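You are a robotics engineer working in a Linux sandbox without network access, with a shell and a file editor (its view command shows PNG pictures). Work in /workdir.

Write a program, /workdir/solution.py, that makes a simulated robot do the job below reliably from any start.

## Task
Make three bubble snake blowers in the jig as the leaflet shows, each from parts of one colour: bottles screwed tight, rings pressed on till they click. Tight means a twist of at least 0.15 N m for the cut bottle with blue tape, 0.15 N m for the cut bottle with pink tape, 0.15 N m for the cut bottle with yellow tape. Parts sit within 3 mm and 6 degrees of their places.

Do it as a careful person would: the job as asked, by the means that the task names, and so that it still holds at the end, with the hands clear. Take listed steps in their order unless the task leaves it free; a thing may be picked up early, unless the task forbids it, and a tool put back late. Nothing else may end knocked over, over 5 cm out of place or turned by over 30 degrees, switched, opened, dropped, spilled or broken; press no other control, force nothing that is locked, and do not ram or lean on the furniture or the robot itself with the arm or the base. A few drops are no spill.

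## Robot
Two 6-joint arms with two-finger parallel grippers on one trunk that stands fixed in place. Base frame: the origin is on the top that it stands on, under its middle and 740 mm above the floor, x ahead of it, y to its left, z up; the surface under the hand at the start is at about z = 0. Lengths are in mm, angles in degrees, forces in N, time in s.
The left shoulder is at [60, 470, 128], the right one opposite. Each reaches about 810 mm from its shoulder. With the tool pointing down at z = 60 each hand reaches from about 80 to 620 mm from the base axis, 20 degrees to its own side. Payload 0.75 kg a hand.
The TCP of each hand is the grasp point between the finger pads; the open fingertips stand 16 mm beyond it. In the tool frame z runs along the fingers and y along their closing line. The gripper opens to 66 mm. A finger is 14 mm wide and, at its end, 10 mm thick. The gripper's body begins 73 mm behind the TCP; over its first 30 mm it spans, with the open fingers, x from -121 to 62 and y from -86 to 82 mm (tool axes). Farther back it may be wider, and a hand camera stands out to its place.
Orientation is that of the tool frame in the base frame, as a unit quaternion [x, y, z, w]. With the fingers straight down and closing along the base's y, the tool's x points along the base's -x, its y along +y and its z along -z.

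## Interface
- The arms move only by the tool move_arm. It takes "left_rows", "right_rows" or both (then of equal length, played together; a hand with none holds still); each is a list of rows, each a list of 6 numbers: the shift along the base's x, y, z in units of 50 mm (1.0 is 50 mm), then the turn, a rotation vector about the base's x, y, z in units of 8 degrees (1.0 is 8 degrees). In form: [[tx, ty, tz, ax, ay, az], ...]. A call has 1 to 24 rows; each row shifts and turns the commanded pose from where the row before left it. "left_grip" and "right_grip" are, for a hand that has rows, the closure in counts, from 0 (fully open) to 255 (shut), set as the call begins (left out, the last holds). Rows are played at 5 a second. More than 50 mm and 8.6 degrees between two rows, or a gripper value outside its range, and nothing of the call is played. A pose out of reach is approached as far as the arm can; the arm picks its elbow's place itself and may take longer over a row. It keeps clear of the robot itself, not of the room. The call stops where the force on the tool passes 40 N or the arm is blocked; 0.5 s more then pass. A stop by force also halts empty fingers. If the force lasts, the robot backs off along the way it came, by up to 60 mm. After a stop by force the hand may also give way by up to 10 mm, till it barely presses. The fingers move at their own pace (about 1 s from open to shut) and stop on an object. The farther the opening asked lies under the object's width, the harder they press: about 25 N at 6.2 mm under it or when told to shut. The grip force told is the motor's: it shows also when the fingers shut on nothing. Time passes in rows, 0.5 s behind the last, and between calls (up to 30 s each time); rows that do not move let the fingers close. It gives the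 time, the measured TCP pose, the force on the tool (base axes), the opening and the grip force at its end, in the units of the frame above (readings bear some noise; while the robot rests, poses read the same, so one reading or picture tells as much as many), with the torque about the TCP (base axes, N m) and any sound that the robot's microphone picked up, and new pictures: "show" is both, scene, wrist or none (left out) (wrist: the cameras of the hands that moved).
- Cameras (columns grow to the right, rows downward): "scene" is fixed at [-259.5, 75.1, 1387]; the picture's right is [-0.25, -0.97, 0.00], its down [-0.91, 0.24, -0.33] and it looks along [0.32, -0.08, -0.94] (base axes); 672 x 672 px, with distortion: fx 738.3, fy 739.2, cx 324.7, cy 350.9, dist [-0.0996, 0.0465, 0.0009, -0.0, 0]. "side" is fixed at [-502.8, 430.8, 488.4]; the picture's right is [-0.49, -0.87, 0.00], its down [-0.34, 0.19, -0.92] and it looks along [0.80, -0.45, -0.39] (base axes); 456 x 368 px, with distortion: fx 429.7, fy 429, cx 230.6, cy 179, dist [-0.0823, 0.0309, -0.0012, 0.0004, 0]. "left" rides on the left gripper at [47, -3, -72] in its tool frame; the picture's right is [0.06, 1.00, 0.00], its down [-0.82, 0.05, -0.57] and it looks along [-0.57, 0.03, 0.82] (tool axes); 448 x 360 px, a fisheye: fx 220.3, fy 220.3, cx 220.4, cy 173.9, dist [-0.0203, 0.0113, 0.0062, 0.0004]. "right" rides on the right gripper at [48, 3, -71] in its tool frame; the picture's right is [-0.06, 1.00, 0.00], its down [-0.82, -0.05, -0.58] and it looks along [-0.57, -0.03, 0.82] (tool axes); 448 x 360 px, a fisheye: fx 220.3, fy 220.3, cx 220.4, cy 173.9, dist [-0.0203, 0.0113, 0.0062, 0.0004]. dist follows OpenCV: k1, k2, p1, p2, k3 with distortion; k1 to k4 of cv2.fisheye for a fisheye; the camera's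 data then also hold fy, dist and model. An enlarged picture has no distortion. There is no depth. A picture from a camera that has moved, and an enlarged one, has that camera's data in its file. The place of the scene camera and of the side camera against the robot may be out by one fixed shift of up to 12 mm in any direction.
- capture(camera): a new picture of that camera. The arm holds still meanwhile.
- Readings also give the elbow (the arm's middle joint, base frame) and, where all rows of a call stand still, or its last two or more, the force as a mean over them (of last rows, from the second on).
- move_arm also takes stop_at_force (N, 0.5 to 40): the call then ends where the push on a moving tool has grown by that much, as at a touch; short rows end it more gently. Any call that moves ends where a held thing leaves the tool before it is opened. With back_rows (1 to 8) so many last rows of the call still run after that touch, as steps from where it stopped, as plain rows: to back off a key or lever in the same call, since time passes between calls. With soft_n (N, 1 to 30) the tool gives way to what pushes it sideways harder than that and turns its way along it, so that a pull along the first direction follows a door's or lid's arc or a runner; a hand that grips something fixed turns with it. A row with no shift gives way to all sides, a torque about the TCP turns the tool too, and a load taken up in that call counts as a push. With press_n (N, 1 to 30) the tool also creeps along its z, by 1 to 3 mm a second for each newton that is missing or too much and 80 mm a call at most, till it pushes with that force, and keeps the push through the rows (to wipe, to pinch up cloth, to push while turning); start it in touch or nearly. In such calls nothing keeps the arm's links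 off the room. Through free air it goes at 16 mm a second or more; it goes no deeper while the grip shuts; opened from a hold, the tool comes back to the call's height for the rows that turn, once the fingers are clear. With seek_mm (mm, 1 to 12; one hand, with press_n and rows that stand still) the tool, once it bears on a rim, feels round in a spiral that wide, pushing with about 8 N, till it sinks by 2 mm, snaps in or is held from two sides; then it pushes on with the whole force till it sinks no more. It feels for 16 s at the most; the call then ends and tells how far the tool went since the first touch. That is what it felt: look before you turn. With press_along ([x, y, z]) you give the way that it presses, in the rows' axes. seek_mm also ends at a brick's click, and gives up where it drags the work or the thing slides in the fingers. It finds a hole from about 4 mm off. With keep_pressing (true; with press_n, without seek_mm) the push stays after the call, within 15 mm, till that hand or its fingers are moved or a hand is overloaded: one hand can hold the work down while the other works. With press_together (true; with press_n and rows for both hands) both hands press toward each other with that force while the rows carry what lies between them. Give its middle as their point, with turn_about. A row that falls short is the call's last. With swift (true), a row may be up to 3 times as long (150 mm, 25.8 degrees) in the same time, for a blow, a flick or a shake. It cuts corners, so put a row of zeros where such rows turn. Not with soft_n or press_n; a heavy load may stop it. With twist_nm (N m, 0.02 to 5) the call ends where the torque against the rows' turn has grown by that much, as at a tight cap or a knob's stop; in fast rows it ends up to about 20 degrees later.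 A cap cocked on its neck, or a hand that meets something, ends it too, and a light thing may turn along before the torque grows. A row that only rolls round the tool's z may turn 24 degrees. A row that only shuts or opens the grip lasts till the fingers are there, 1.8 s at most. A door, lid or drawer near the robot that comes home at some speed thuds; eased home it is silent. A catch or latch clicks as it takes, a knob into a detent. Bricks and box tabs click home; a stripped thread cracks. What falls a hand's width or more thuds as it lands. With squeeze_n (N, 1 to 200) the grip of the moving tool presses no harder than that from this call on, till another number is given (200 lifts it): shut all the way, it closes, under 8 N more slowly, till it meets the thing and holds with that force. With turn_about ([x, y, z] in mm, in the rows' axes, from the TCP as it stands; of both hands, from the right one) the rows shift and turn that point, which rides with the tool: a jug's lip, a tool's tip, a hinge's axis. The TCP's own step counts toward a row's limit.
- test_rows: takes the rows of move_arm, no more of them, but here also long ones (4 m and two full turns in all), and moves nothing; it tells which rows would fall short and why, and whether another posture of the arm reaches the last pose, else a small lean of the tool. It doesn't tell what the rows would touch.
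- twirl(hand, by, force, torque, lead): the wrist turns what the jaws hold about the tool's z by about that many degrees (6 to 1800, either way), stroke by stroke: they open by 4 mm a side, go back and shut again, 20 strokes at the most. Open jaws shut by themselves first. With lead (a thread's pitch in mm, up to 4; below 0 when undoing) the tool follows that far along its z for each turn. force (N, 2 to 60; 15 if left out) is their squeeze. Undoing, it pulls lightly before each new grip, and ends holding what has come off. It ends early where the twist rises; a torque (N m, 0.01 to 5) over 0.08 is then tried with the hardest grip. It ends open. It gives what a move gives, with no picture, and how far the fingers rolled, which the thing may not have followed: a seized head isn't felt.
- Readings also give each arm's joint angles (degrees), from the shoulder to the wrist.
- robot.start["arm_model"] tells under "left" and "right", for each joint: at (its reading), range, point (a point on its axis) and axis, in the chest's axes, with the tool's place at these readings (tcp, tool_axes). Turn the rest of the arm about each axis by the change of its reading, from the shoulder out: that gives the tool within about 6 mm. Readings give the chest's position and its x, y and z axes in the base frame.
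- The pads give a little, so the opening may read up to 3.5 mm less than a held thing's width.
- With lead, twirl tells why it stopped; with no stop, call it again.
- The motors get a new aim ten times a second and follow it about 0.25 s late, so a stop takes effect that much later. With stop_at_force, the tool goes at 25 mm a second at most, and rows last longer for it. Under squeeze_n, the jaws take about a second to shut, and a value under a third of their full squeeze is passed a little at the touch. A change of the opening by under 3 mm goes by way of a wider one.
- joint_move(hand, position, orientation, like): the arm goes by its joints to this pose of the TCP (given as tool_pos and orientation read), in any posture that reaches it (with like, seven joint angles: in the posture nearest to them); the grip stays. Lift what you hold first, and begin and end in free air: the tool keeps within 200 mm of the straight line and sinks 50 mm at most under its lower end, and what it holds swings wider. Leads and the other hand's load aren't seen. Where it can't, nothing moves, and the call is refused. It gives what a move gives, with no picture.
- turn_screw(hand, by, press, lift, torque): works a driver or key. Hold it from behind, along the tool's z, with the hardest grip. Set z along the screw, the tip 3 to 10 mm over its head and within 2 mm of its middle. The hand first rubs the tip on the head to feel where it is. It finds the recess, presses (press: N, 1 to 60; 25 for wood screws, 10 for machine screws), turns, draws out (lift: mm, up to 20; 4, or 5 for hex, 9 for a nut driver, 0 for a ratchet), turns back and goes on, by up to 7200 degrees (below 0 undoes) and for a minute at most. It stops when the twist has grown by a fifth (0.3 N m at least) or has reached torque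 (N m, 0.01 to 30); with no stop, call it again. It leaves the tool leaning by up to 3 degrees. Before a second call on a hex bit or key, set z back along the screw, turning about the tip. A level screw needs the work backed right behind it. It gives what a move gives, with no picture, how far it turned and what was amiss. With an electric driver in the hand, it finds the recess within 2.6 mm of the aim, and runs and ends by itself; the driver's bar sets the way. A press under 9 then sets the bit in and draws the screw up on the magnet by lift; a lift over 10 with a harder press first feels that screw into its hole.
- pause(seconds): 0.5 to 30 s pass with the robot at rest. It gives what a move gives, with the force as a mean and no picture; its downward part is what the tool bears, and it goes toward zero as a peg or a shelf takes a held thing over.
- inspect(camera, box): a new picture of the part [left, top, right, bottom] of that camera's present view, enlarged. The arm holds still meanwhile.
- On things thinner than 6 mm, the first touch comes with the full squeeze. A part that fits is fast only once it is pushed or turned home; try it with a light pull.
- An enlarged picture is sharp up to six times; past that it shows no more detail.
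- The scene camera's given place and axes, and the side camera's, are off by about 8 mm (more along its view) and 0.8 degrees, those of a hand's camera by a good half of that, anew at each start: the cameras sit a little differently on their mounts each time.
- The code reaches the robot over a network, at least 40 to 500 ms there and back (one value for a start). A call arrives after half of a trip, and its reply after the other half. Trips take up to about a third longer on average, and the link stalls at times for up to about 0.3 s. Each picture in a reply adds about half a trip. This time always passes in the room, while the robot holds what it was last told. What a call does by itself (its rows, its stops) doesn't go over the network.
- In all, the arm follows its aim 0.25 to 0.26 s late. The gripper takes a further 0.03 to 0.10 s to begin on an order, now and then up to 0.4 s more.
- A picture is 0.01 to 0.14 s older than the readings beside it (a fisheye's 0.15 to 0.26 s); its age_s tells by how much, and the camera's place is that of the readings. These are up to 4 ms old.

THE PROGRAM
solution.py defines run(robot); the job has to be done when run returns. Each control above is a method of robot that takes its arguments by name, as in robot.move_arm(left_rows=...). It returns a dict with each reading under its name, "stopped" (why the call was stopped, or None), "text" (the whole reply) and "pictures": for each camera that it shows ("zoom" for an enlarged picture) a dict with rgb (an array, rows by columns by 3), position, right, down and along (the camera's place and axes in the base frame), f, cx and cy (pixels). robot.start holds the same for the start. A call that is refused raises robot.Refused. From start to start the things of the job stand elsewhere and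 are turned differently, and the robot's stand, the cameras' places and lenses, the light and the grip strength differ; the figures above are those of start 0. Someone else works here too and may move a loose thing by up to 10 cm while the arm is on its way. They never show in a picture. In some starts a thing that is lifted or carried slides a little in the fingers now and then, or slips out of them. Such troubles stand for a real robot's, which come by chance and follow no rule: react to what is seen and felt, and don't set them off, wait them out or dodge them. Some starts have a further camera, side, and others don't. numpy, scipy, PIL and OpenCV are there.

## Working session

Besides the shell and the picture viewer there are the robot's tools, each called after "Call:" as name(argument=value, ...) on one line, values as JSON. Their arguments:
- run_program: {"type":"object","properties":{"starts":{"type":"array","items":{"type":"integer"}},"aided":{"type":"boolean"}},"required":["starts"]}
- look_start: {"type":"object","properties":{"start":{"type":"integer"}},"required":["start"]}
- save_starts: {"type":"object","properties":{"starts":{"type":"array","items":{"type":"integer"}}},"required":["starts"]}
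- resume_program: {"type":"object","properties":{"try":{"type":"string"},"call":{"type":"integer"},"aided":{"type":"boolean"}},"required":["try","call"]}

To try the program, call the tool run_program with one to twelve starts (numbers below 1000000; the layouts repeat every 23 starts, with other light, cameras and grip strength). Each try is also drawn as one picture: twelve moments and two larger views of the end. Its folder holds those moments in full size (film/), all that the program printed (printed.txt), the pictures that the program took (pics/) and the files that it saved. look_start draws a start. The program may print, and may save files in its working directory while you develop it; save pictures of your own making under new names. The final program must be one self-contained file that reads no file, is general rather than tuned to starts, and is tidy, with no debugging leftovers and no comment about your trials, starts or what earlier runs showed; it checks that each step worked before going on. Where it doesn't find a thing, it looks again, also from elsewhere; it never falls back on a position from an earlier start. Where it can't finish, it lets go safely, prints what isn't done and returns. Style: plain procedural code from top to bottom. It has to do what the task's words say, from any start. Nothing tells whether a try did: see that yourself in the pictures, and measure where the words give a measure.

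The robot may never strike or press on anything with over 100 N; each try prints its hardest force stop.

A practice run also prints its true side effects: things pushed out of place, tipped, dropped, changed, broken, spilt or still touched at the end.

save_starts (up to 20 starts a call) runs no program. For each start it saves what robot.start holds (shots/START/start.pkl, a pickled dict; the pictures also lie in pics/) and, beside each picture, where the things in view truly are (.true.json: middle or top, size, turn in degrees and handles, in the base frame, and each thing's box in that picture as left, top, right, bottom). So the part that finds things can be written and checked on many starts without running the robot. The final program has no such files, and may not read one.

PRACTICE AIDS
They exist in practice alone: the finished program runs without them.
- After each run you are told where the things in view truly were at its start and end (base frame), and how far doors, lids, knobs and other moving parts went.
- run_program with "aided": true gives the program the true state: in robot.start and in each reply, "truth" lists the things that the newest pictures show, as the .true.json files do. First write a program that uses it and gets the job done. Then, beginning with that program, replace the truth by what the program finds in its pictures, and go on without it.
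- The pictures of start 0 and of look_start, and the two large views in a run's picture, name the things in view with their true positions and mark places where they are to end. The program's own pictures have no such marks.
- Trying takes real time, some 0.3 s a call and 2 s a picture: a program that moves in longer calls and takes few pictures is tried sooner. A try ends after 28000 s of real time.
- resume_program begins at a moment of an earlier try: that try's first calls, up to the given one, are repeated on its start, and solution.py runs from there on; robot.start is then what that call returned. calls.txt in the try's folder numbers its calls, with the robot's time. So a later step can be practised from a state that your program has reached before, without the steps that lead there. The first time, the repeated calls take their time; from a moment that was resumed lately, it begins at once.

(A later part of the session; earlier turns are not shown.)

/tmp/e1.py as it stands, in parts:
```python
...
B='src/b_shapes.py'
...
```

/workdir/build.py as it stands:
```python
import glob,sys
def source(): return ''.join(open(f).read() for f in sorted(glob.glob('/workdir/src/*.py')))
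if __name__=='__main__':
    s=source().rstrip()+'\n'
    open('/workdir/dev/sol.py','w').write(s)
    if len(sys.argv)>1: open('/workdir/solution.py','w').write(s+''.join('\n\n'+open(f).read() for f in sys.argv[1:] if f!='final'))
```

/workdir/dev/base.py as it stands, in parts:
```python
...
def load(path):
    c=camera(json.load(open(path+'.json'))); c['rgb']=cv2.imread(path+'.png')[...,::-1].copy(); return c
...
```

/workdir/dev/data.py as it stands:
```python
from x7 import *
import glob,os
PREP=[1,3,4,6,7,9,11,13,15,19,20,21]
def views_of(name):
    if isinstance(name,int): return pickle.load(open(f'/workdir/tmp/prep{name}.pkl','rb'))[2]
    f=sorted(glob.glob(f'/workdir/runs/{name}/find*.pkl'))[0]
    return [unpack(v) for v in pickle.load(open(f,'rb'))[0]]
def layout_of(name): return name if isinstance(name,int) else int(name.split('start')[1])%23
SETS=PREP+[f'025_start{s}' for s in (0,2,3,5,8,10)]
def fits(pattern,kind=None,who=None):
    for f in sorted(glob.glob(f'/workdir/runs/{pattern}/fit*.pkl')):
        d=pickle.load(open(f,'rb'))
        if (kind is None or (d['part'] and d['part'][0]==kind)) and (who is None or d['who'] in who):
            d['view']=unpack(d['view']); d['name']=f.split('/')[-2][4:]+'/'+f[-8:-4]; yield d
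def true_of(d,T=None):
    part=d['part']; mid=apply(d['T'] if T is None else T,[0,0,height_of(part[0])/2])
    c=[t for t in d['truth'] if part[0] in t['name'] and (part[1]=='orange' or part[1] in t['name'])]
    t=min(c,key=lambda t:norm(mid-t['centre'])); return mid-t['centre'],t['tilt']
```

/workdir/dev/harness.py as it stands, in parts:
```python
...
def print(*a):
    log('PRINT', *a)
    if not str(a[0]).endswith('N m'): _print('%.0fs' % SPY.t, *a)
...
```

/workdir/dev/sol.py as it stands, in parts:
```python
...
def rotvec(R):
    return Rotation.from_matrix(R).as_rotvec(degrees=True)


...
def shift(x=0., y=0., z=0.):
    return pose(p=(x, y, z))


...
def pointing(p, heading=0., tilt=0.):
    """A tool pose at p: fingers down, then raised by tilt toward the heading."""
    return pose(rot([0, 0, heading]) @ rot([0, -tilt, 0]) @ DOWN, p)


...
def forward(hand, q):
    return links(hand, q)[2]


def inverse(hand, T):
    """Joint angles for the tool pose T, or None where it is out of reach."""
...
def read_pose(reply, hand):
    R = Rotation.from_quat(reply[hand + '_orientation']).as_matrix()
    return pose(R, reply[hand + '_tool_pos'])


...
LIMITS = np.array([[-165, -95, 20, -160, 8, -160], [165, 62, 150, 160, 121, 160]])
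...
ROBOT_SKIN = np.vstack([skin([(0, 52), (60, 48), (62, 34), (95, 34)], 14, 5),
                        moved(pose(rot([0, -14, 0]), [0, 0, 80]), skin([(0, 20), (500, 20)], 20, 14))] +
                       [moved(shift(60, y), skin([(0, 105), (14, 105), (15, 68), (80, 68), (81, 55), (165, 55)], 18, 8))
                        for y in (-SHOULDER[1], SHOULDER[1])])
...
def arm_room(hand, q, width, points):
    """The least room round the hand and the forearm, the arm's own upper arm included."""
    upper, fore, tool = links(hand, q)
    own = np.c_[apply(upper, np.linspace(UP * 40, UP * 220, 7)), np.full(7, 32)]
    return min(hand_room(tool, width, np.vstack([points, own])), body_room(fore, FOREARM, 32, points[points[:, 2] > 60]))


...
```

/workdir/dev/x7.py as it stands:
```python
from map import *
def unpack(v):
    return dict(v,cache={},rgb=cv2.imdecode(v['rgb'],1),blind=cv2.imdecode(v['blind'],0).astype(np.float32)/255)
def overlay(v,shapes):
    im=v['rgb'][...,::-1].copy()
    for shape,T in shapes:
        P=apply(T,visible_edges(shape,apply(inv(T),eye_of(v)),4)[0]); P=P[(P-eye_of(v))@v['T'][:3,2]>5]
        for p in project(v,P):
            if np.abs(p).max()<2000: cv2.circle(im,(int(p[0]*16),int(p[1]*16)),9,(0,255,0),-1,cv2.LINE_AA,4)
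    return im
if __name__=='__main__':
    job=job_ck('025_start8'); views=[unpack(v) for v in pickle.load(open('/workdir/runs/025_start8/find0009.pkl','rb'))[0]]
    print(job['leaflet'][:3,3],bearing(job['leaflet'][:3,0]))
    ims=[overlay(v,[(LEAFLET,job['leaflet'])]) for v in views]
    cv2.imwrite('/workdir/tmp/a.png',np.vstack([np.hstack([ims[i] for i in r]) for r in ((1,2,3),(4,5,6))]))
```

Call:
run_program(starts=[24,26,27,30,32,36,38,42], aided=true)

```text
start 24: the program ran to its end; ended at 1392 s after 674 calls; force stops 0; side effects: none; picture: runs/027_start24/film.png
truly, at the start (base frame, mm): blue mouthpiece middle [175.0, 54.0, 22.0], turned -105.0 degrees; one-way valve middle [254.0, 256.0, 13.0], turned 152.0 degrees; blue terry hood middle [154.0, -590.0, 11.0], turned -116.0 degrees; pink mouthpiece middle [580.0, 142.0, 22.0], turned -65.0 degrees; one-way valve middle [40.0, 110.0, 13.0], turned -29.0 degrees; pink terry hood middle [446.0, -18.0, 11.0], turned 158.0 degrees; yellow mouthpiece middle [225.0, -140.0, 22.0], turned 5.0 degrees; one-way valve middle [371.0, -5.0, 13.0], turned -8.0 degrees; yellow terry hood middle [147.0, -236.0, 11.0], turned 60.0 degrees; cut bottle with blue tape middle [390.0, -295.0, 30.0], turned 103.0 degrees; blue clamp ring middle [442.0, -455.0, 7.0], turned -112.0 degrees; cut bottle with pink tape middle [451.0, 361.0, 58.0], turned -32.0 degrees; pink clamp ring middle [428.0, -336.0, 7.0], turned -100.0 degrees; cut bottle with yellow tape middle [259.0, 333.0, 58.0], turned 0.0 degrees; yellow clamp ring middle [397.0, -207.0, 7.0], turned 3.0 degrees; peg board middle [415.0, 190.0, 17.0], turned -90.0 degrees
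truly, at the end (base frame, mm): blue mouthpiece middle [305.0, 5.0, 35.0], turned -91.0 degrees; one-way valve middle [304.0, -101.0, 56.0], turned 161.0 degrees; blue terry hood middle [305.0, 4.0, 152.0], turned -156.0 degrees; pink mouthpiece middle [305.0, -100.0, 35.0], turned -92.0 degrees; one-way valve middle [304.0, 5.0, 56.0], turned -8.0 degrees; pink terry hood middle [305.0, -100.0, 152.0], turned 176.0 degrees; yellow mouthpiece middle [305.0, -205.0, 35.0], turned -32.0 degrees; one-way valve middle [304.0, -206.0, 56.0], turned 38.0 degrees; yellow terry hood middle [305.0, -206.0, 152.0], turned 48.0 degrees; cut bottle with blue tape middle [305.0, 5.0, 103.0], turned 29.0 degrees; blue clamp ring middle [305.0, 5.0, 158.0], turned -62.0 degrees; cut bottle with pink tape middle [305.0, -100.0, 103.0], turned 8.0 degrees; pink clamp ring middle [305.0, -100.0, 158.0], turned -63.0 degrees; cut bottle with yellow tape middle [305.0, -205.0, 103.0], turned 52.0 degrees; yellow clamp ring middle [305.0, -205.0, 158.0], turned 12.0 degrees; peg board middle [415.0, 190.0, 17.0], turned -90.0 degrees
368s the orange valve is not where it was
1392s All three blowers are assembled.

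start 26: the program ran to its end; ended at 250 s after 118 calls; force stops 0; side effects: none; picture: runs/027_start26/film.png
truly, at the start (base frame, mm): blue mouthpiece middle [272.0, 294.0, 22.0], turned -103.0 degrees; one-way valve middle [93.0, 315.0, 13.0], turned 2.0 degrees; blue terry hood middle [281.0, -516.0, 11.0], turned 43.0 degrees; pink mouthpiece middle [166.0, 385.0, 22.0], turned 178.0 degrees; one-way valve middle [215.0, 132.0, 13.0], turned -113.0 degrees; pink terry hood middle [159.0, 19.0, 11.0], turned 54.0 degrees; yellow mouthpiece middle [155.0, 217.0, 22.0], turned -26.0 degrees; one-way valve middle [380.0, -6.0, 13.0], turned -43.0 degrees; yellow terry hood middle [188.0, -226.0, 11.0], turned 47.0 degrees; cut bottle with blue tape middle [156.0, 160.0, 24.0], turned -66.0 degrees; blue clamp ring middle [426.0, -188.0, 7.0], turned 141.0 degrees; cut bottle with pink tape middle [344.0, 366.0, 58.0], turned -65.0 degrees; pink clamp ring middle [326.0, -406.0, 7.0], turned 138.0 degrees; cut bottle with yellow tape middle [305.0, 250.0, 24.0], turned 94.0 degrees; yellow clamp ring middle [140.0, -83.0, 7.0], turned -37.0 degrees; peg board middle [426.0, 241.0, 17.0], turned -91.0 degrees
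truly, at the end (base frame, mm): blue mouthpiece middle [272.0, 294.0, 22.0], turned -103.0 degrees; one-way valve middle [93.0, 315.0, 13.0], turned 2.0 degrees; blue terry hood middle [281.0, -516.0, 11.0], turned 43.0 degrees; pink mouthpiece middle [166.0, 385.0, 22.0], turned 178.0 degrees; one-way valve middle [215.0, 132.0, 13.0], turned -113.0 degrees; pink terry hood middle [159.0, 19.0, 11.0], turned 54.0 degrees; yellow mouthpiece middle [155.0, 217.0, 22.0], turned -26.0 degrees; one-way valve middle [380.0, -6.0, 13.0], turned -43.0 degrees; yellow terry hood middle [188.0, -226.0, 11.0], turned 47.0 degrees; cut bottle with blue tape middle [156.0, 160.0, 24.0], turned -66.0 degrees; blue clamp ring middle [426.0, -188.0, 7.0], turned 141.0 degrees; cut bottle with pink tape middle [344.0, 366.0, 58.0], turned -65.0 degrees; pink clamp ring middle [326.0, -406.0, 7.0], turned 138.0 degrees; cut bottle with yellow tape middle [305.0, 250.0, 24.0], turned 94.0 degrees; yellow clamp ring middle [140.0, -83.0, 7.0], turned -37.0 degrees; peg board middle [426.0, 241.0, 17.0], turned -91.0 degrees
162s the fingers did not get down round the pink mouthpiece
193s the fingers did not get down round the pink mouthpiece
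215s the fingers did not get down round the pink mouthpiece
246s the fingers did not get down round the pink mouthpiece
250s Not done: blue mouthpiece, pink mouthpiece, yellow mouthpiece, blue valve, pink valve, yellow valve, blue bottle, pink bottle, yellow bottle, blue hood, pink hood, yellow hood, blue ring, pink ring, yellow ring

start 27: the program ran to its end; ended at 1137 s after 650 calls; force stops 0; side effects: none; picture: runs/027_start27/film.png
truly, at the start (base frame, mm): blue mouthpiece middle [167.0, -47.0, 22.0], turned 74.0 degrees; one-way valve middle [41.0, 181.0, 13.0], turned -116.0 degrees; blue terry hood middle [207.0, -151.0, 11.0], turned 175.0 degrees; pink mouthpiece middle [116.0, 91.0, 22.0], turned -57.0 degrees; one-way valve middle [215.0, 515.0, 13.0], turned -65.0 degrees; pink terry hood middle [417.0, -133.0, 11.0], turned 105.0 degrees; yellow mouthpiece middle [356.0, 159.0, 20.0], turned -169.0 degrees; one-way valve middle [222.0, 222.0, 13.0], turned 46.0 degrees; yellow terry hood middle [250.0, -507.0, 11.0], turned 159.0 degrees; cut bottle with blue tape middle [246.0, 10.0, 58.0], turned -150.0 degrees; blue clamp ring middle [435.0, 10.0, 7.0], turned 107.0 degrees; cut bottle with pink tape middle [199.0, 385.0, 58.0], turned -116.0 degrees; pink clamp ring middle [249.0, -389.0, 7.0], turned -15.0 degrees; cut bottle with yellow tape middle [391.0, 89.0, 58.0], turned 86.0 degrees; yellow clamp ring middle [114.0, -153.0, 7.0], turned 38.0 degrees; peg board middle [415.0, 290.0, 17.0], turned -90.0 degrees
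truly, at the end (base frame, mm): blue mouthpiece middle [305.0, 105.0, 35.0], turned 28.0 degrees; one-way valve middle [305.0, -1.0, 56.0], turned -26.0 degrees; blue terry hood middle [305.0, 105.0, 152.0], turned 166.0 degrees; pink mouthpiece middle [305.0, 0.0, 35.0], turned -32.0 degrees; one-way valve middle [305.0, -105.0, 56.0], turned -55.0 degrees; pink terry hood middle [305.0, 0.0, 152.0], turned 62.0 degrees; yellow mouthpiece middle [305.0, -105.0, 35.0], turned -151.0 degrees; one-way valve middle [304.0, 105.0, 56.0], turned 47.0 degrees; yellow terry hood middle [305.0, -106.0, 152.0], turned -124.0 degrees; cut bottle with blue tape middle [305.0, 105.0, 103.0], turned -24.0 degrees; blue clamp ring middle [305.0, 105.0, 158.0], turned 89.0 degrees; cut bottle with pink tape middle [305.0, 0.0, 103.0], turned -89.0 degrees; pink clamp ring middle [305.0, 0.0, 158.0], turned 99.0 degrees; cut bottle with yellow tape middle [305.0, -105.0, 103.0], turned 141.0 degrees; yellow clamp ring middle [305.0, -105.0, 158.0], turned 10.0 degrees; peg board middle [415.0, 290.0, 17.0], turned -90.0 degrees
1137s All three blowers are assembled.

start 30: the program ran to its end; ended at 1209 s after 656 calls; force stops 0; side effects: none; picture: runs/027_start30/film.png
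truly, at the start (base frame, mm): blue mouthpiece middle [266.0, 396.0, 22.0], turned 70.0 degrees; one-way valve middle [459.0, 100.0, 13.0], turned 37.0 degrees; blue terry hood middle [194.0, -229.0, 11.0], turned -145.0 degrees; pink mouthpiece middle [228.0, 110.0, 22.0], turned -131.0 degrees; one-way valve middle [596.0, 333.0, 13.0], turned -157.0 degrees; pink terry hood middle [191.0, -58.0, 11.0], turned 13.0 degrees; yellow mouthpiece middle [386.0, 25.0, 22.0], turned -156.0 degrees; one-way valve middle [110.0, 109.0, 13.0], turned 100.0 degrees; yellow terry hood middle [189.0, -365.0, 11.0], turned -3.0 degrees; cut bottle with blue tape middle [447.0, -139.0, 58.0], turned -2.0 degrees; blue clamp ring middle [339.0, -294.0, 7.0], turned -132.0 degrees; cut bottle with pink tape middle [194.0, 272.0, 58.0], turned 57.0 degrees; pink clamp ring middle [395.0, -423.0, 7.0], turned 75.0 degrees; cut bottle with yellow tape middle [265.0, 286.0, 24.0], turned -163.0 degrees; yellow clamp ring middle [451.0, -244.0, 7.0], turned 170.0 degrees; peg board middle [415.0, 290.0, 17.0], turned -90.0 degrees
truly, at the end (base frame, mm): blue mouthpiece middle [305.0, 105.0, 35.0], turned -32.0 degrees; one-way valve middle [305.0, 1.0, 56.0], turned 29.0 degrees; blue terry hood middle [305.0, 105.0, 152.0], turned 35.0 degrees; pink mouthpiece middle [305.0, 0.0, 35.0], turned -92.0 degrees; one-way valve middle [305.0, -106.0, 56.0], turned 148.0 degrees; pink terry hood middle [305.0, -1.0, 152.0], turned 20.0 degrees; yellow mouthpiece middle [305.0, -105.0, 35.0], turned 148.0 degrees; one-way valve middle [304.0, 105.0, 56.0], turned 130.0 degrees; yellow terry hood middle [305.0, -105.0, 152.0], turned 55.0 degrees; cut bottle with blue tape middle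 [305.0, 105.0, 103.0], turned 80.0 degrees; blue clamp ring middle [305.0, 105.0, 158.0], turned 172.0 degrees; cut bottle with pink tape middle [305.0, 0.0, 103.0], turned 179.0 degrees; pink clamp ring middle [305.0, 0.0, 158.0], turned 132.0 degrees; cut bottle with yellow tape middle [305.0, -105.0, 103.0], turned 167.0 degrees; yellow clamp ring middle [305.0, -105.0, 158.0], turned -164.0 degrees; peg board middle [415.0, 290.0, 17.0], turned -90.0 degrees
83s the fingers did not close on the yellow mouthpiece
1209s All three blowers are assembled.

start 32: the program ran to its end; ended at 1178 s after 705 calls; force stops 0; side effects: none; picture: runs/027_start32/film.png
truly, at the start (base frame, mm): blue mouthpiece middle [176.0, -41.0, 22.0], turned 162.0 degrees; one-way valve middle [363.0, -167.0, 13.0], turned 175.0 degrees; blue terry hood middle [107.0, -292.0, 11.0], turned 130.0 degrees; pink mouthpiece middle [92.0, 16.0, 22.0], turned 19.0 degrees; one-way valve middle [583.0, 151.0, 13.0], turned 65.0 degrees; pink terry hood middle [221.0, -157.0, 11.0], turned 93.0 degrees; yellow mouthpiece middle [196.0, 293.0, 22.0], turned 179.0 degrees; one-way valve middle [249.0, 110.0, 13.0], turned 106.0 degrees; yellow terry hood middle [450.0, -251.0, 11.0], turned 81.0 degrees; cut bottle with blue tape middle [461.0, -6.0, 58.0], turned -7.0 degrees; blue clamp ring middle [191.0, -447.0, 7.0], turned -101.0 degrees; cut bottle with pink tape middle [366.0, -39.0, 58.0], turned 147.0 degrees; pink clamp ring middle [327.0, -370.0, 7.0], turned -112.0 degrees; cut bottle with yellow tape middle [518.0, 122.0, 24.0], turned -85.0 degrees; yellow clamp ring middle [127.0, -200.0, 7.0], turned 103.0 degrees; peg board middle [391.0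, 184.0, 17.0], turned -82.0 degrees
truly, at the end (base frame, mm): blue mouthpiece middle [305.0, 5.0, 35.0], turned 150.0 degrees; one-way valve middle [304.0, -206.0, 56.0], turned -139.0 degrees; blue terry hood middle [305.0, 5.0, 152.0], turned -155.0 degrees; pink mouthpiece middle [305.0, -100.0, 35.0], turned -91.0 degrees; one-way valve middle [305.0, -101.0, 56.0], turned 98.0 degrees; pink terry hood middle [306.0, -100.0, 152.0], turned -26.0 degrees; yellow mouthpiece middle [305.0, -205.0, 35.0], turned 88.0 degrees; one-way valve middle [306.0, 6.0, 56.0], turned 115.0 degrees; yellow terry hood middle [305.0, -205.0, 152.0], turned 71.0 degrees; cut bottle with blue tape middle [305.0, 5.0, 103.0], turned 175.0 degrees; blue clamp ring middle [305.0, 5.0, 158.0], turned 53.0 degrees; cut bottle with pink tape middle [305.0, -100.0, 103.0], turned -133.0 degrees; pink clamp ring middle [305.0, -100.0, 158.0], turned -72.0 degrees; cut bottle with yellow tape middle [305.0, -205.0, 103.0], turned 76.0 degrees; yellow clamp ring middle [305.0, -205.0, 158.0], turned 76.0 degrees; peg board middle [391.0, 184.0, 17.0], turned -82.0 degrees
1178s All three blowers are assembled.

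start 36: the program ran to its end; ended at 885 s after 248 calls; force stops 0; side effects: none; picture: runs/027_start36/film.png
truly, at the start (base frame, mm): blue mouthpiece middle [517.0, 365.0, 22.0], turned 102.0 degrees; one-way valve middle [240.0, 90.0, 13.0], turned -169.0 degrees; blue terry hood middle [388.0, -321.0, 11.0], turned -57.0 degrees; pink mouthpiece middle [137.0, 312.0, 22.0], turned -30.0 degrees; one-way valve middle [98.0, -91.0, 13.0], turned 96.0 degrees; pink terry hood middle [211.0, -113.0, 11.0], turned 50.0 degrees; yellow mouthpiece middle [536.0, 207.0, 22.0], turned 161.0 degrees; one-way valve middle [395.0, 368.0, 13.0], turned 11.0 degrees; yellow terry hood middle [248.0, -590.0, 11.0], turned 39.0 degrees; cut bottle with blue tape middle [340.0, -153.0, 70.0], turned -90.0 degrees; blue clamp ring middle [367.0, -547.0, 7.0], turned 93.0 degrees; cut bottle with pink tape middle [446.0, 31.0, 24.0], turned -90.0 degrees; pink clamp ring middle [149.0, -261.0, 7.0], turned -53.0 degrees; cut bottle with yellow tape middle [147.0, 209.0, 58.0], turned -140.0 degrees; yellow clamp ring middle [258.0, -356.0, 7.0], turned -174.0 degrees; peg board middle [415.0, 190.0, 17.0], turned -90.0 degrees
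truly, at the end (base frame, mm): blue mouthpiece middle [305.0, 5.0, 35.0], turned 31.0 degrees; one-way valve middle [240.0, 90.0, 13.0], turned -169.0 degrees; blue terry hood middle [388.0, -321.0, 11.0], turned -57.0 degrees; pink mouthpiece middle [86.0, 330.0, 22.0], turned -33.0 degrees; one-way valve middle [98.0, -91.0, 13.0], turned 96.0 degrees; pink terry hood middle [211.0, -113.0, 11.0], turned 50.0 degrees; yellow mouthpiece middle [536.0, 207.0, 22.0], turned 161.0 degrees; one-way valve middle [395.0, 368.0, 13.0], turned 11.0 degrees; yellow terry hood middle [248.0, -590.0, 11.0], turned 39.0 degrees; cut bottle with blue tape middle [340.0, -153.0, 70.0], turned -90.0 degrees; blue clamp ring middle [367.0, -547.0, 7.0], turned 93.0 degrees; cut bottle with pink tape middle [446.0, 31.0, 24.0], turned -90.0 degrees; pink clamp ring middle [149.0, -261.0, 7.0], turned -53.0 degrees; cut bottle with yellow tape middle [147.0, 209.0, 58.0], turned -140.0 degrees; yellow clamp ring middle [258.0, -356.0, 7.0], turned -174.0 degrees; peg board middle [415.0, 190.0, 17.0], turned -90.0 degrees
478s the pink mouthpiece is not where it was
664s the fingers did not get down round the pink mouthpiece
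835s the fingers did not get down round the pink mouthpiece
857s the fingers did not get down round the pink mouthpiece
878s the fingers did not get down round the pink mouthpiece
885s Not done: pink mouthpiece, yellow mouthpiece, blue valve, pink valve, yellow valve, blue bottle, pink bottle, yellow bottle, blue hood, pink hood, yellow hood, blue ring, pink ring, yellow ring

start 38: the program ran to its end; ended at 1150 s after 672 calls; force stops 0; side effects: none; picture: runs/027_start38/film.png
truly, at the start (base frame, mm): blue mouthpiece middle [445.0, 68.0, 22.0], turned 33.0 degrees; one-way valve middle [461.0, 472.0, 13.0], turned 155.0 degrees; blue terry hood middle [254.0, -346.0, 11.0], turned 161.0 degrees; pink mouthpiece middle [236.0, 364.0, 22.0], turned -146.0 degrees; one-way valve middle [292.0, 490.0, 13.0], turned 32.0 degrees; pink terry hood middle [216.0, -125.0, 11.0], turned -14.0 degrees; yellow mouthpiece middle [44.0, 309.0, 22.0], turned -91.0 degrees; one-way valve middle [534.0, 368.0, 13.0], turned -42.0 degrees; yellow terry hood middle [173.0, -247.0, 11.0], turned 103.0 degrees; cut bottle with blue tape middle [325.0, 43.0, 70.0], turned 69.0 degrees; blue clamp ring middle [330.0, -543.0, 7.0], turned -155.0 degrees; cut bottle with pink tape middle [334.0, 391.0, 58.0], turned -93.0 degrees; pink clamp ring middle [539.0, -419.0, 7.0], turned 169.0 degrees; cut bottle with yellow tape middle [260.0, 294.0, 24.0], turned 93.0 degrees; yellow clamp ring middle [318.0, -239.0, 7.0], turned -14.0 degrees; peg board middle [415.0, 290.0, 17.0], turned -90.0 degrees
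truly, at the end (base frame, mm): blue mouthpiece middle [305.0, 105.0, 35.0], turned -33.0 degrees; one-way valve middle [304.0, 104.0, 56.0], turned 98.0 degrees; blue terry hood middle [305.0, 105.0, 152.0], turned 26.0 degrees; pink mouthpiece middle [305.0, 0.0, 35.0], turned 88.0 degrees; one-way valve middle [305.0, 0.0, 56.0], turned -3.0 degrees; pink terry hood middle [305.0, 0.0, 152.0], turned 83.0 degrees; yellow mouthpiece middle [305.0, -105.0, 35.0], turned 27.0 degrees; one-way valve middle [305.0, -105.0, 56.0], turned -111.0 degrees; yellow terry hood middle [305.0, -105.0, 152.0], turned 100.0 degrees; cut bottle with blue tape middle [305.0, 105.0, 103.0], turned 132.0 degrees; blue clamp ring middle [305.0, 105.0, 158.0], turned 169.0 degrees; cut bottle with pink tape middle [305.0, 0.0, 103.0], turned -99.0 degrees; pink clamp ring middle [305.0, 0.0, 158.0], turned -134.0 degrees; cut bottle with yellow tape middle [305.0, -105.0, 103.0], turned -60.0 degrees; yellow clamp ring middle [305.0, -105.0, 158.0], turned 5.0 degrees; peg board middle [415.0, 290.0, 17.0], turned -90.0 degrees
1150s All three blowers are assembled.

start 42: the program ran to its end; ended at 1296 s after 699 calls; force stops 0; side effects: none; picture: runs/027_start42/film.png
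truly, at the start (base frame, mm): blue mouthpiece middle [104.0, 60.0, 22.0], turned -21.0 degrees; one-way valve middle [145.0, 294.0, 13.0], turned -65.0 degrees; blue terry hood middle [178.0, -37.0, 11.0], turned 162.0 degrees; pink mouthpiece middle [335.0, 219.0, 22.0], turned 171.0 degrees; one-way valve middle [408.0, 523.0, 13.0], turned -30.0 degrees; pink terry hood middle [517.0, -133.0, 11.0], turned -75.0 degrees; yellow mouthpiece middle [168.0, 186.0, 22.0], turned 82.0 degrees; one-way valve middle [316.0, 418.0, 13.0], turned 60.0 degrees; yellow terry hood middle [491.0, -258.0, 11.0], turned 172.0 degrees; cut bottle with blue tape middle [495.0, 237.0, 50.0], turned -111.0 degrees; blue clamp ring middle [397.0, -16.0, 7.0], turned -130.0 degrees; cut bottle with pink tape middle [217.0, 443.0, 58.0], turned 19.0 degrees; pink clamp ring middle [154.0, -194.0, 7.0], turned -72.0 degrees; cut bottle with yellow tape middle [490.0, 480.0, 58.0], turned -167.0 degrees; yellow clamp ring middle [323.0, -248.0, 7.0], turned -162.0 degrees; peg board middle [420.0, 328.0, 17.0], turned -94.0 degrees
truly, at the end (base frame, mm): blue mouthpiece middle [305.0, 155.0, 35.0], turned -32.0 degrees; one-way valve middle [304.0, 156.0, 56.0], turned -62.0 degrees; blue terry hood middle [305.0, 155.0, 152.0], turned -170.0 degrees; pink mouthpiece middle [305.0, 50.0, 35.0], turned 148.0 degrees; one-way valve middle [305.0, 50.0, 56.0], turned -83.0 degrees; pink terry hood middle [305.0, 49.0, 152.0], turned -54.0 degrees; yellow mouthpiece middle [305.0, -55.0, 35.0], turned 88.0 degrees; one-way valve middle [306.0, -55.0, 56.0], turned -30.0 degrees; yellow terry hood middle [305.0, -55.0, 152.0], turned -143.0 degrees; cut bottle with blue tape middle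 [305.0, 155.0, 103.0], turned 138.0 degrees; blue clamp ring middle [305.0, 155.0, 158.0], turned -50.0 degrees; cut bottle with pink tape middle [305.0, 50.0, 103.0], turned 98.0 degrees; pink clamp ring middle [305.0, 50.0, 158.0], turned 16.0 degrees; cut bottle with yellow tape middle [305.0, -55.0, 103.0], turned -136.0 degrees; yellow clamp ring middle [305.0, -55.0, 158.0], turned -138.0 degrees; peg board middle [420.0, 328.0, 17.0], turned -94.0 degrees
1296s All three blowers are assembled.
```

```bash
cd /workdir && grep -n -A32 -m1 "PLAN" runs/027_start26/log.txt | cut -c1-230; grep -E "PLAN|PRINT" runs/027_start36/log.txt | cut -c1-230
```

```text
24:    PLAN ('mouthpiece', 'pink') at [167.3 382.8   0.2] lean [0. 0.] yaw -3.9 cost 6.4 left tilt 30 socket pink -> [303.3 -52.2  11.9] lean [-0.  -0.1] yaw -150.6 cpu 155
25-#20 140s set_fingers<pick  left_rows=1 squeeze_n=200 left_grip=49  | [263.8 486.3 250. ] F[3 0 3] Tq[-0.1, 0.2, -0.02] w53.1 g0  
26-#21 144s travel<pick  left_rows=16  | [172.8 386.3 110.2] F[0 0 3] Tq[0.16, 0.11, 0.07] w53.1 g0  
27-#22 145s travel<pick  left_rows=2  | [172.3 385.4 105.3] F[0 0 4] Tq[0.19, 0.05, 0.07] w53.1 g0  
28-    travel miss [0.3 0.8 1.5]
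29-#23 145s zoom<find_closely  left_rows=1  | [172.2 385.5 104.9] F[-1  0  3] Tq[0.2, 0.02, 0.03] w53.1 g0  
30-#24 145s zoom<find_closely inspect camera=left   
31-    fit0024 pick mouthpiece-pink ok n1 sup 0.49 match 0.95 moved [ 0.8  2.1 -1.3] [ 0.6  0.1 -0.1] -> [168.1 384.9  -1.1] lean [ 0.1 -0.6] yaw -4.0 TRUE [166 385  22] tilt 0 err [ 2.1 -0.4 -1.2]
32-#25 147s settle<pick  left_rows=2  | [172.1 385.6 104.8] F[0 0 3] Tq[0.18, 0.01, 0.06] w53.1 g0  
33-#26 148s settle<pick  left_rows=2  | [172.1 385.4 104.9] F[ 1 -1  3] Tq[0.21, 0.02, 0.03] w53.1 g0  
34-#27 148s settle<pick  left_rows=2  | [172.1 385.5 104.8] F[1 0 3] Tq[0.16, 0.0, 0.01] w53.1 g0  
35-#28 149s settle<pick  left_rows=2  | [172.  385.6 104.7] F[0 0 3] Tq[0.16, 0.01, 0.06] w53.1 g0  
36-#29 150s settle<pick  left_rows=2  | [172.  385.6 104.6] F[0 0 3] Tq[0.15, 0.04, 0.05] w53.1 g0  
37-#30 151s settle<pick  left_rows=2  | [171.9 385.7 104.6] F[0 0 3] Tq[0.14, 0.05, 0.04] w53.1 g0  
38-#31 151s settle<pick  left_rows=2  | [171.9 385.8 104.5] F[1 0 2] Tq[0.08, 0.05, -0.01] w53.1 g0  
39-#32 152s settle<pick  left_rows=2  | [171.9 385.8 104.4] F[-1 -1  2] Tq[0.14, -0.01, 0.0] w53.1 g0  
40-#33 153s settle<pick  left_rows=2  | [171.9 385.9 104.4] F[0 0 2] Tq[0.11, 0.04, 0.03] w53.1 g0  
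41-    settle miss [-1.4 -0.4 13.7] [-0.5 -0.1 -0.1]
42-#34 154s settle<pick  left_rows=6  | [171.9 385.8 104.2] F[ 0 -1  1] Tq[-0.02, -0.02, -0.05] w53.1 g0  
43-#35 155s settle<pick  left_rows=6  | [171.9 385.9 104.2] F[1 0 0] Tq[-0.09, -0.02, -0.04] w53.1 g0  
44-#36 155s settle<pick  left_rows=6  | [171.9 385.9 104.2] F[0 0 1] Tq[-0.04, -0.05, -0.06] w53.1 g0  
45-#37 156s settle<pick  left_rows=6  | [171.8 386.  104.2] F[0 0 0] Tq[-0.04, -0.03, -0.07] w53.1 g0  
46-#38 157s settle<pick  left_rows=6  | [171.8 386.  104.1] F[0 0 0] Tq[-0.04, -0.05, -0.06] w53.1 g0  
47-#39 158s settle<pick  left_rows=6  | [171.8 386.  104.1] F[0 0 0] Tq[0.0, -0.04, -0.06] w53.1 g0  
48-#40 159s settle<pick  left_rows=6  | [171.8 386.  104.1] F[0 0 0] Tq[-0.03, -0.04, -0.04] w53.1 g0  
49-#41 159s settle<pick  left_rows=6  | [171.7 386.1 104.1] F[1 0 1] Tq[-0.01, -0.07, -0.06] w53.1 g0  
50-#42 160s settle<pick  left_rows=6  | [171.7 386.1 104.1] F[0 1 1] Tq[0.0, -0.02, -0.07] w53.1 g0  
51-    settle miss [-1.7 -0.2 49.4] [-0.4 -0.2 -0.2]
52-#43 162s lift<pick  left_rows=7  | [172.6 383.  151.9] F[ 0  0 -4] Tq[-0.16, -0.03, -0.01] w53.1 g0  
53-PRINT the fingers did not get down round the pink mouthpiece
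54-CHECKPOINT call 43
55-    PLAN ('mouthpiece', 'pink') at [168.1 384.9  -1.1] lean [ 0.1 -0.6] yaw -4.0 cost 6.4 left tilt 30 socket pink -> [303.3 -52.2  11.9] lean [-0.  -0.1] yaw 89.4 cpu 159
56-#44 166s set_fingers<pick  left_rows=1 squeeze_n=200 left_grip=49  | [172.6 382.7 152.6] F[ 0 -1 -3] Tq[-0.14, -0.08, -0.01] w53.1 g0  
    PLAN ('mouthpiece', 'blue') at [526.  357.6  -0.2] lean [0. 0.] yaw 40.4 cost 5.4 left tilt 30 socket blue -> [306.6   0.3  12.1] lean [ 0.1 -0.1] yaw -30.8 cpu 374
    PLAN ('mouthpiece', 'pink') at [143.4 309.9   0.6] lean [0. 0.] yaw 28.2 cost 6.3 left tilt 30 socket pink -> [ 305.2 -104.7   12. ] lean [ 0.1 -0.1] yaw 89.2 cpu 537
PRINT the pink mouthpiece is not where it was
    PLAN ('mouthpiece', 'pink') at [ 91.8 329.4   1.1] lean [0. 0.] yaw 25.7 cost 6.4 left tilt 30 socket pink -> [ 305.2 -104.7   12. ] lean [ 0.1 -0.1] yaw -90.8 cpu 678
PRINT the fingers did not get down round the pink mouthpiece
    PLAN ('mouthpiece', 'pink') at [ 91.3 329.1   0.5] lean [0. 0.] yaw 26.0 cost 6.2 left tilt 30 socket pink -> [ 305.2 -104.7   12. ] lean [ 0.1 -0.1] yaw -90.8 cpu 810
PRINT the fingers did not get down round the pink mouthpiece
    PLAN ('mouthpiece', 'pink') at [ 94.4 330.5  -0.4] lean [-0.6 -0.2] yaw 26.8 cost 6.3 left tilt 31 socket pink -> [ 305.2 -104.7   12. ] lean [ 0.1 -0.1] yaw -90.8 cpu 812
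PRINT the fingers did not get down round the pink mouthpiece
    PLAN ('mouthpiece', 'pink') at [ 94.6 330.4  -0.3] lean [-0.7 -0.2] yaw 26.8 cost 6.2 left tilt 31 socket pink -> [ 305.2 -104.7   12. ] lean [ 0.1 -0.1] yaw -90.8 cpu 813
PRINT the fingers did not get down round the pink mouthpiece
PRINT Not done: pink mouthpiece, yellow mouthpiece, blue valve, pink valve, yellow valve, blue bottle, pink bottle, yellow bottle, blue hood, pink hood, yellow hood, blue ring, pink ring, yellow ring
```

```bash
cd /workdir && grep -B22 -A3 "did not close" runs/027_start30/log.txt | cut -c1-230
```

```text
#5 21s tour<survey  left_rows=18 right_rows=18 show=wrist  | [277.6  88.8 231.5] F[-5  9 -5] Tq[-0.19, -0.08, 0.0] w65.6 g0 | [ 260.8 -400.4  237.5] F[4 2 2] Tq[0.1, -0.14, -0.03] w66.1 g0  
#6 27s tour<survey  left_rows=24 right_rows=24  | [333.2 328.6 234.3] F[ 6 -3  3] Tq[0.12, 0.14, 0.01] w65.6 g0 | [ 315.6 -488.   236.7] F[-5  1 -3] Tq[0.01, 0.24, 0.01] w66.1 g0  
#7 30s tour<survey  left_rows=14 right_rows=14 show=wrist  | [332.9 328.8 234.1] F[ 5 -3  2] Tq[0.13, 0.14, 0.0] w65.6 g0 | [ 330.4 -542.4  233.7] F[-5  1 -4] Tq[0.11, 0.04, 0.0] w66.1 g0  
#8 34s tour<survey  left_rows=16 right_rows=16 show=wrist  | [261.5 400.7 238.3] F[ 5 -3  3] Tq[-0.01, -0.18, 0.0] w65.6 g0 | [ 424.1 -383.1  234.3] F[-7 -2 -3] Tq[-0.02, -0.1, -0.03] w66.1 g0  
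#9 40s tour<survey  left_rows=24 right_rows=24  | [268.5 480.1 251.3] F[ 0  0 -5] Tq[-0.05, -0.15, -0.02] w65.6 g0 | [ 273.8 -477.7  253. ] F[4 0 2] Tq[0.04, -0.14, -0.01] w66.1 g0  
    calibrated [23, 18] [array([-0.9,  0.1, -0.1,  1.6,  1.7, -3.2]), array([-0. , -0.2,  0.4,  0.8, -0.6,  2.8])]
    FOUND of 15: pink hood [189. -58.  11.] l0 m1.69; yellow hood [ 188. -363.   11.] l0 m1.67; orange valve [106. 109.  13.] l0 m1.65; orange valve [455. 102.  11.] l0 m1.62; pink mouthpiece [225. 111.  22.] l0 m1.61; yellow mout
CHECKPOINT call 9
    PLAN ('mouthpiece', 'yellow') at [382.4  26.4   0.3] lean [0. 0.] yaw 21.8 cost 5.5 left tilt 30 socket yellow -> [ 302.9 -103.8   12. ] lean [ 0. -0.] yaw -29.6 cpu 65
#10 71s set_fingers<pick  left_rows=1 squeeze_n=200 left_grip=49  | [268.7 480.8 253.9] F[-1  1 -2] Tq[-0.06, -0.15, 0.01] w52.9 g0  
#11 76s travel<pick  left_rows=17  | [376.5  21.9 115.1] F[-4  8  0] Tq[0.13, 0.14, 0.07] w52.9 g0  
#12 77s travel<pick  left_rows=2  | [379.1  18.5 101.1] F[-5  8 -1] Tq[-0.11, -0.16, -0.02] w52.9 g0  
    travel miss [ 0.7 -0.7 -3.3]
#13 78s zoom<find_closely  left_rows=1  | [379.4  18.3 101.1] F[-5  8 -1] Tq[-0.15, -0.09, -0.01] w52.9 g0  
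#14 78s zoom<find_closely inspect camera=left   
    fit0014 pick mouthpiece-yellow ok n1 sup 0.61 match 0.97 moved [ 2.4 -1.7 -2.5] [-0.3 -0.1  3.4] -> [384.8  24.7  -2.1] lean [-0.1  0.3] yaw 25.2 TRUE [386  25  22] tilt 0 err [-1.2 -0.2 -2.2]
#15 79s settle<pick  left_rows=2  | [382.1  18.   89.3] F[ 1 -2  4] Tq[0.16, 0.16, 0.08] w52.9 g0  
    settle miss [ 1.3  0.4 -0.5] [0.3 0.3 0.3]
#16 81s settle<pick  left_rows=4  | [378.8  17.6  58.5] F[ 2 -1  4] Tq[0.12, 0.12, 0.11] w52.9 g0  
#17 82s settle<pick  left_rows=1  | [379.2  17.4  50.9] F[ 0 -1  3] Tq[0.13, 0.14, 0.1] w52.9 g0  
    settle miss [-0.8  0.3 -2.7] [ 0.4 -0.1 -0.5]
#18 83s set_fingers<take_hold  left_rows=1 squeeze_n=20 left_grip=255  | [379.3  18.3  49.8] F[ 1 -1  3] Tq[0.15, 0.08, 0.03] w42.3 g18  
PRINT the fingers did not close on the yellow mouthpiece
#19 84s let_go<free_hands  left_rows=1  | [379.6  17.3  50. ] F[ 1 -1  3] Tq[0.2, 0.1, 0.12] w42.3 g18  
#20 85s set_fingers<let_go  left_rows=1 squeeze_n=200 left_grip=45  | [379.5  17.7  49.6] F[-2  2  2] Tq[-0.23, 0.0, -0.02] w54.4 g0  
#21 87s lift<let_go  left_rows=7  | [380.8  18.   91.8] F[ 0 -1 -5] Tq[-0.15, -0.13, -0.08] w54.4 g0  
```

```bash
cd /workdir && cat > /tmp/q.py <<'E'
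import sys; sys.path.insert(0,'/workdir/dev')
from data import *
for f in sorted(glob.glob('/workdir/runs/027_start[23]6/ck_*.pkl')):
    job,n=pickle.load(open(f,'rb')); a=job['arms']['left']; print(f[-22:],a['q'],a['reply']['left_joint angles'],a['reply']['left_tool_pos'], a['reply']['text'][:200] if '43' in f else '')
E
python3 /tmp/q.py; grep -E "settle miss|travel miss" runs/027_start36/log.txt | tail -22 | cut -c1-100 | paste - - ; tail -5 runs/027_start26/calls.txt | cut -c1-300; ls runs/027_start26 | head -30
```

```text
/027_start26/ck_19.pkl [ -3.5 -27.2 111.9   0.6  96.7  -2.9] [-3.4, -27.1, 0.0, 111.8, -1.4, 97.8, 2.2] [265.7, 487.2, 250.5] 
/027_start26/ck_43.pkl [ 66.4 -25.7 135.8 -18.1  94.1 144.7] [66.5, -25.6, 0.0, 135.7, -20.1, 95.2, 149.8] [172.6, 383.0, 151.9] t: 162.1
left_tool_pos: [172.6, 383.0, 151.9]
left_orientation: [-0.622, 0.733, 0.151, 0.232]
left_contact_force: [0.2, 0.5, -4.5]
left_ft_torque: [-0.16, -0.03, -0.01]
left_gripper_width: 53.1
left_g
/027_start26/ck_68.pkl [  16.   -23.8  134.7   14.9   94.7 -149.9] [16.2, -23.6, 0.0, 134.6, 12.8, 95.9, -144.8] [168.8, 392.5, 145.7] 
/027_start26/ck_91.pkl [  16.   -23.6  133.9   16.    95.3 -149.5] [16.2, -23.3, 0.0, 133.8, 14.0, 96.4, -144.4] [170.0, 388.2, 149.5] 
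027_start36/ck_131.pkl [ -3.5 -27.3 112.    0.5  96.5  -3.1] [-4.8, -27.4, 0.0, 112.4, 1.6, 98.6, -2.4] [260.7, 481.5, 248.1] 
027_start36/ck_176.pkl [ -3.4 -27.6 112.1   0.6  96.5  -2.8] [-4.8, -27.6, 0.0, 112.5, 1.7, 98.6, -2.1] [260.0, 480.9, 248.8] 
027_start36/ck_200.pkl [108.4 -29.2 136.8 -21.1  92.8 137.1] [107.0, -29.3, 0.0, 137.3, -20.0, 94.8, 137.8] [91.0, 338.7, 153.4] 
027_start36/ck_223.pkl [108.1 -28.3 136.5 -21.6  93.4 137.7] [106.7, -28.5, 0.0, 137.0, -20.5, 95.5, 138.3] [93.4, 338.3, 154.3] 
/027_start36/ck_38.pkl [ -3.  -27.2 112.    0.6  96.4  -2.9] [-4.3, -27.3, 0.0, 112.5, 1.6, 98.5, -2.1] [261.4, 479.3, 247.8] 
/027_start36/ck_99.pkl [ -3.1 -27.4 112.    0.5  96.6  -2.5] [-4.5, -27.5, 0.0, 112.5, 1.6, 98.7, -1.8] [260.2, 480.1, 248.3] 
    travel miss [-0.1 -0.9 -1.5]	    settle miss [-0.9  0.5 -3.2] [ 0.2  0.2 -0.2]
    travel miss [-2.1  2.2  1.1]	    travel miss [-1.5 -0.8 -0.9]
    travel miss [ 0.7 -0.6  1. ]	    travel miss [-0.3  0.3 -0.8]
    travel miss [ 0.1 -1.1 -0.5]	    travel miss [-0.5  1.  -0.2]
    travel miss [-0.1  0.4  5.9]	    settle miss [-1.5  0.7 18.8] [-0.7  0.8 -1.4]
    settle miss [-1.6  0.9 54.4] [-0.7  0.8 -1.4]	    travel miss [-0.5  0.5  0.5]
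    travel miss [0.7 2.1 5.7]	    settle miss [-1.3  1.7 18. ] [-0.4  1.2 -0.9]
    settle miss [-0.9  1.9 53.6] [-0.4  1.1 -1. ]	    travel miss [-0.5  0.4  7.2]
    settle miss [ 0.   1.1 17.8] [ 0.1  0.1 -0.7]	    settle miss [ 0.4  1.2 53.4] [ 0.2  0.2 -0.6]
    travel miss [ 0.3 -1.   5.7]	    settle miss [ 1.  -0.7 17.1] [ 0.2  0.  -0.2]
    settle miss [ 1.  -0.5 52.8] [ 0.3  0.  -0.1]	    travel miss [ 1.  -0.7  1.9]
114 242.9 s move_arm
115 243.7 s move_arm
116 245.8 s move_arm
117 249.7 s move_arm
118 250.4 s move_arm
calls.txt
ck_19.pkl
ck_43.pkl
ck_68.pkl
ck_91.pkl
film
film.png
find0009.pkl
find0019.pkl
fit0024.jpg
fit0024.pkl
fit0049.jpg
fit0049.pkl
fit0072.jpg
fit0072.pkl
fit0097.jpg
fit0097.pkl
log.txt
pics
printed.txt
solution.py
```

View /workdir/runs/027_start26/film.png

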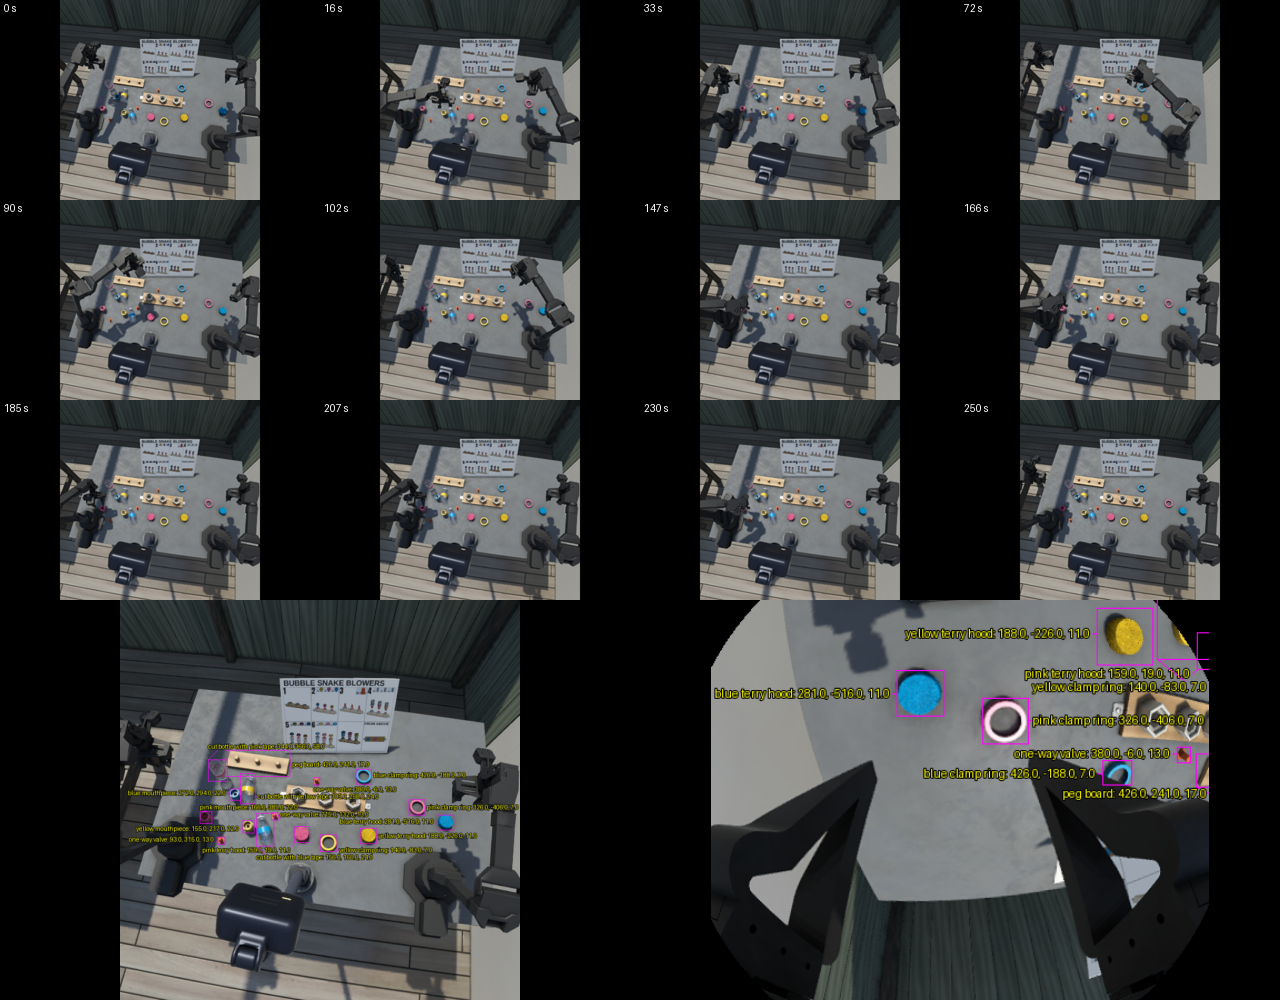

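```bash
cd /workdir && cat > dev/reach.py <<'E'
import pickle
def run(robot):
    m = robot.start['arm_model']['left']
    print([j['range'] for j in m['joints']] if 'joints' in m else str(m)[:600])
    rng = np.random.default_rng(int(robot.start['left_tool_pos'][0] * 10)); out = []
    T0 = read_pose(robot.start, 'left')
    def row(A, B): return np.r_[(B[:3, 3] - A[:3, 3]) / 50, rotvec(B[:3, :3] @ A[:3, :3].T) / 8].tolist()
    q0 = inverse('left', T0)
    while len(out) < 330:
        r, a = rng.uniform(90, 330), rng.uniform(-120, 40)
        if rng.random() < .3: p = np.array([rng.uniform(20, 250), rng.uniform(-150, 250), rng.uniform(10, 140)])
        else: p = np.array([60 + r * np.cos(np.radians(a)), 470 + r * np.sin(np.radians(a)), rng.uniform(10, 140)])
        T = pointing(p, rng.uniform(0, 360), rng.choice([0, 15, 30, 45, 60]))
        q, q1 = inverse('left', T), inverse('left', shift(z=120) @ T)
        if q is None or q1 is None or (q < LIMITS[0]).any() or (q > LIMITS[1]).any() or (q1 < LIMITS[0]).any() or (q1 > LIMITS[1]).any(): continue
        if arm_room('left', q, 53, ROBOT_SKIN) < 1: continue
        poses = [T0] + [forward('left', x) for x in np.linspace(q0, q1, 7)[1:]] + [shift(z=z) @ T for z in np.linspace(120, 0, 13)[1:]]
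        try: rep = robot.test_rows(left_rows=[row(A, B) for A, B in zip(poses, poses[1:])])
        except robot.Refused as e: print(e); continue
        out.append((poses, q, {k: v for k, v in rep.items() if k != 'pictures'}))
    pickle.dump(out, open('reach.pkl', 'wb'))
E
python3 build.py dev/reach.py
```

```text
(no output)
```

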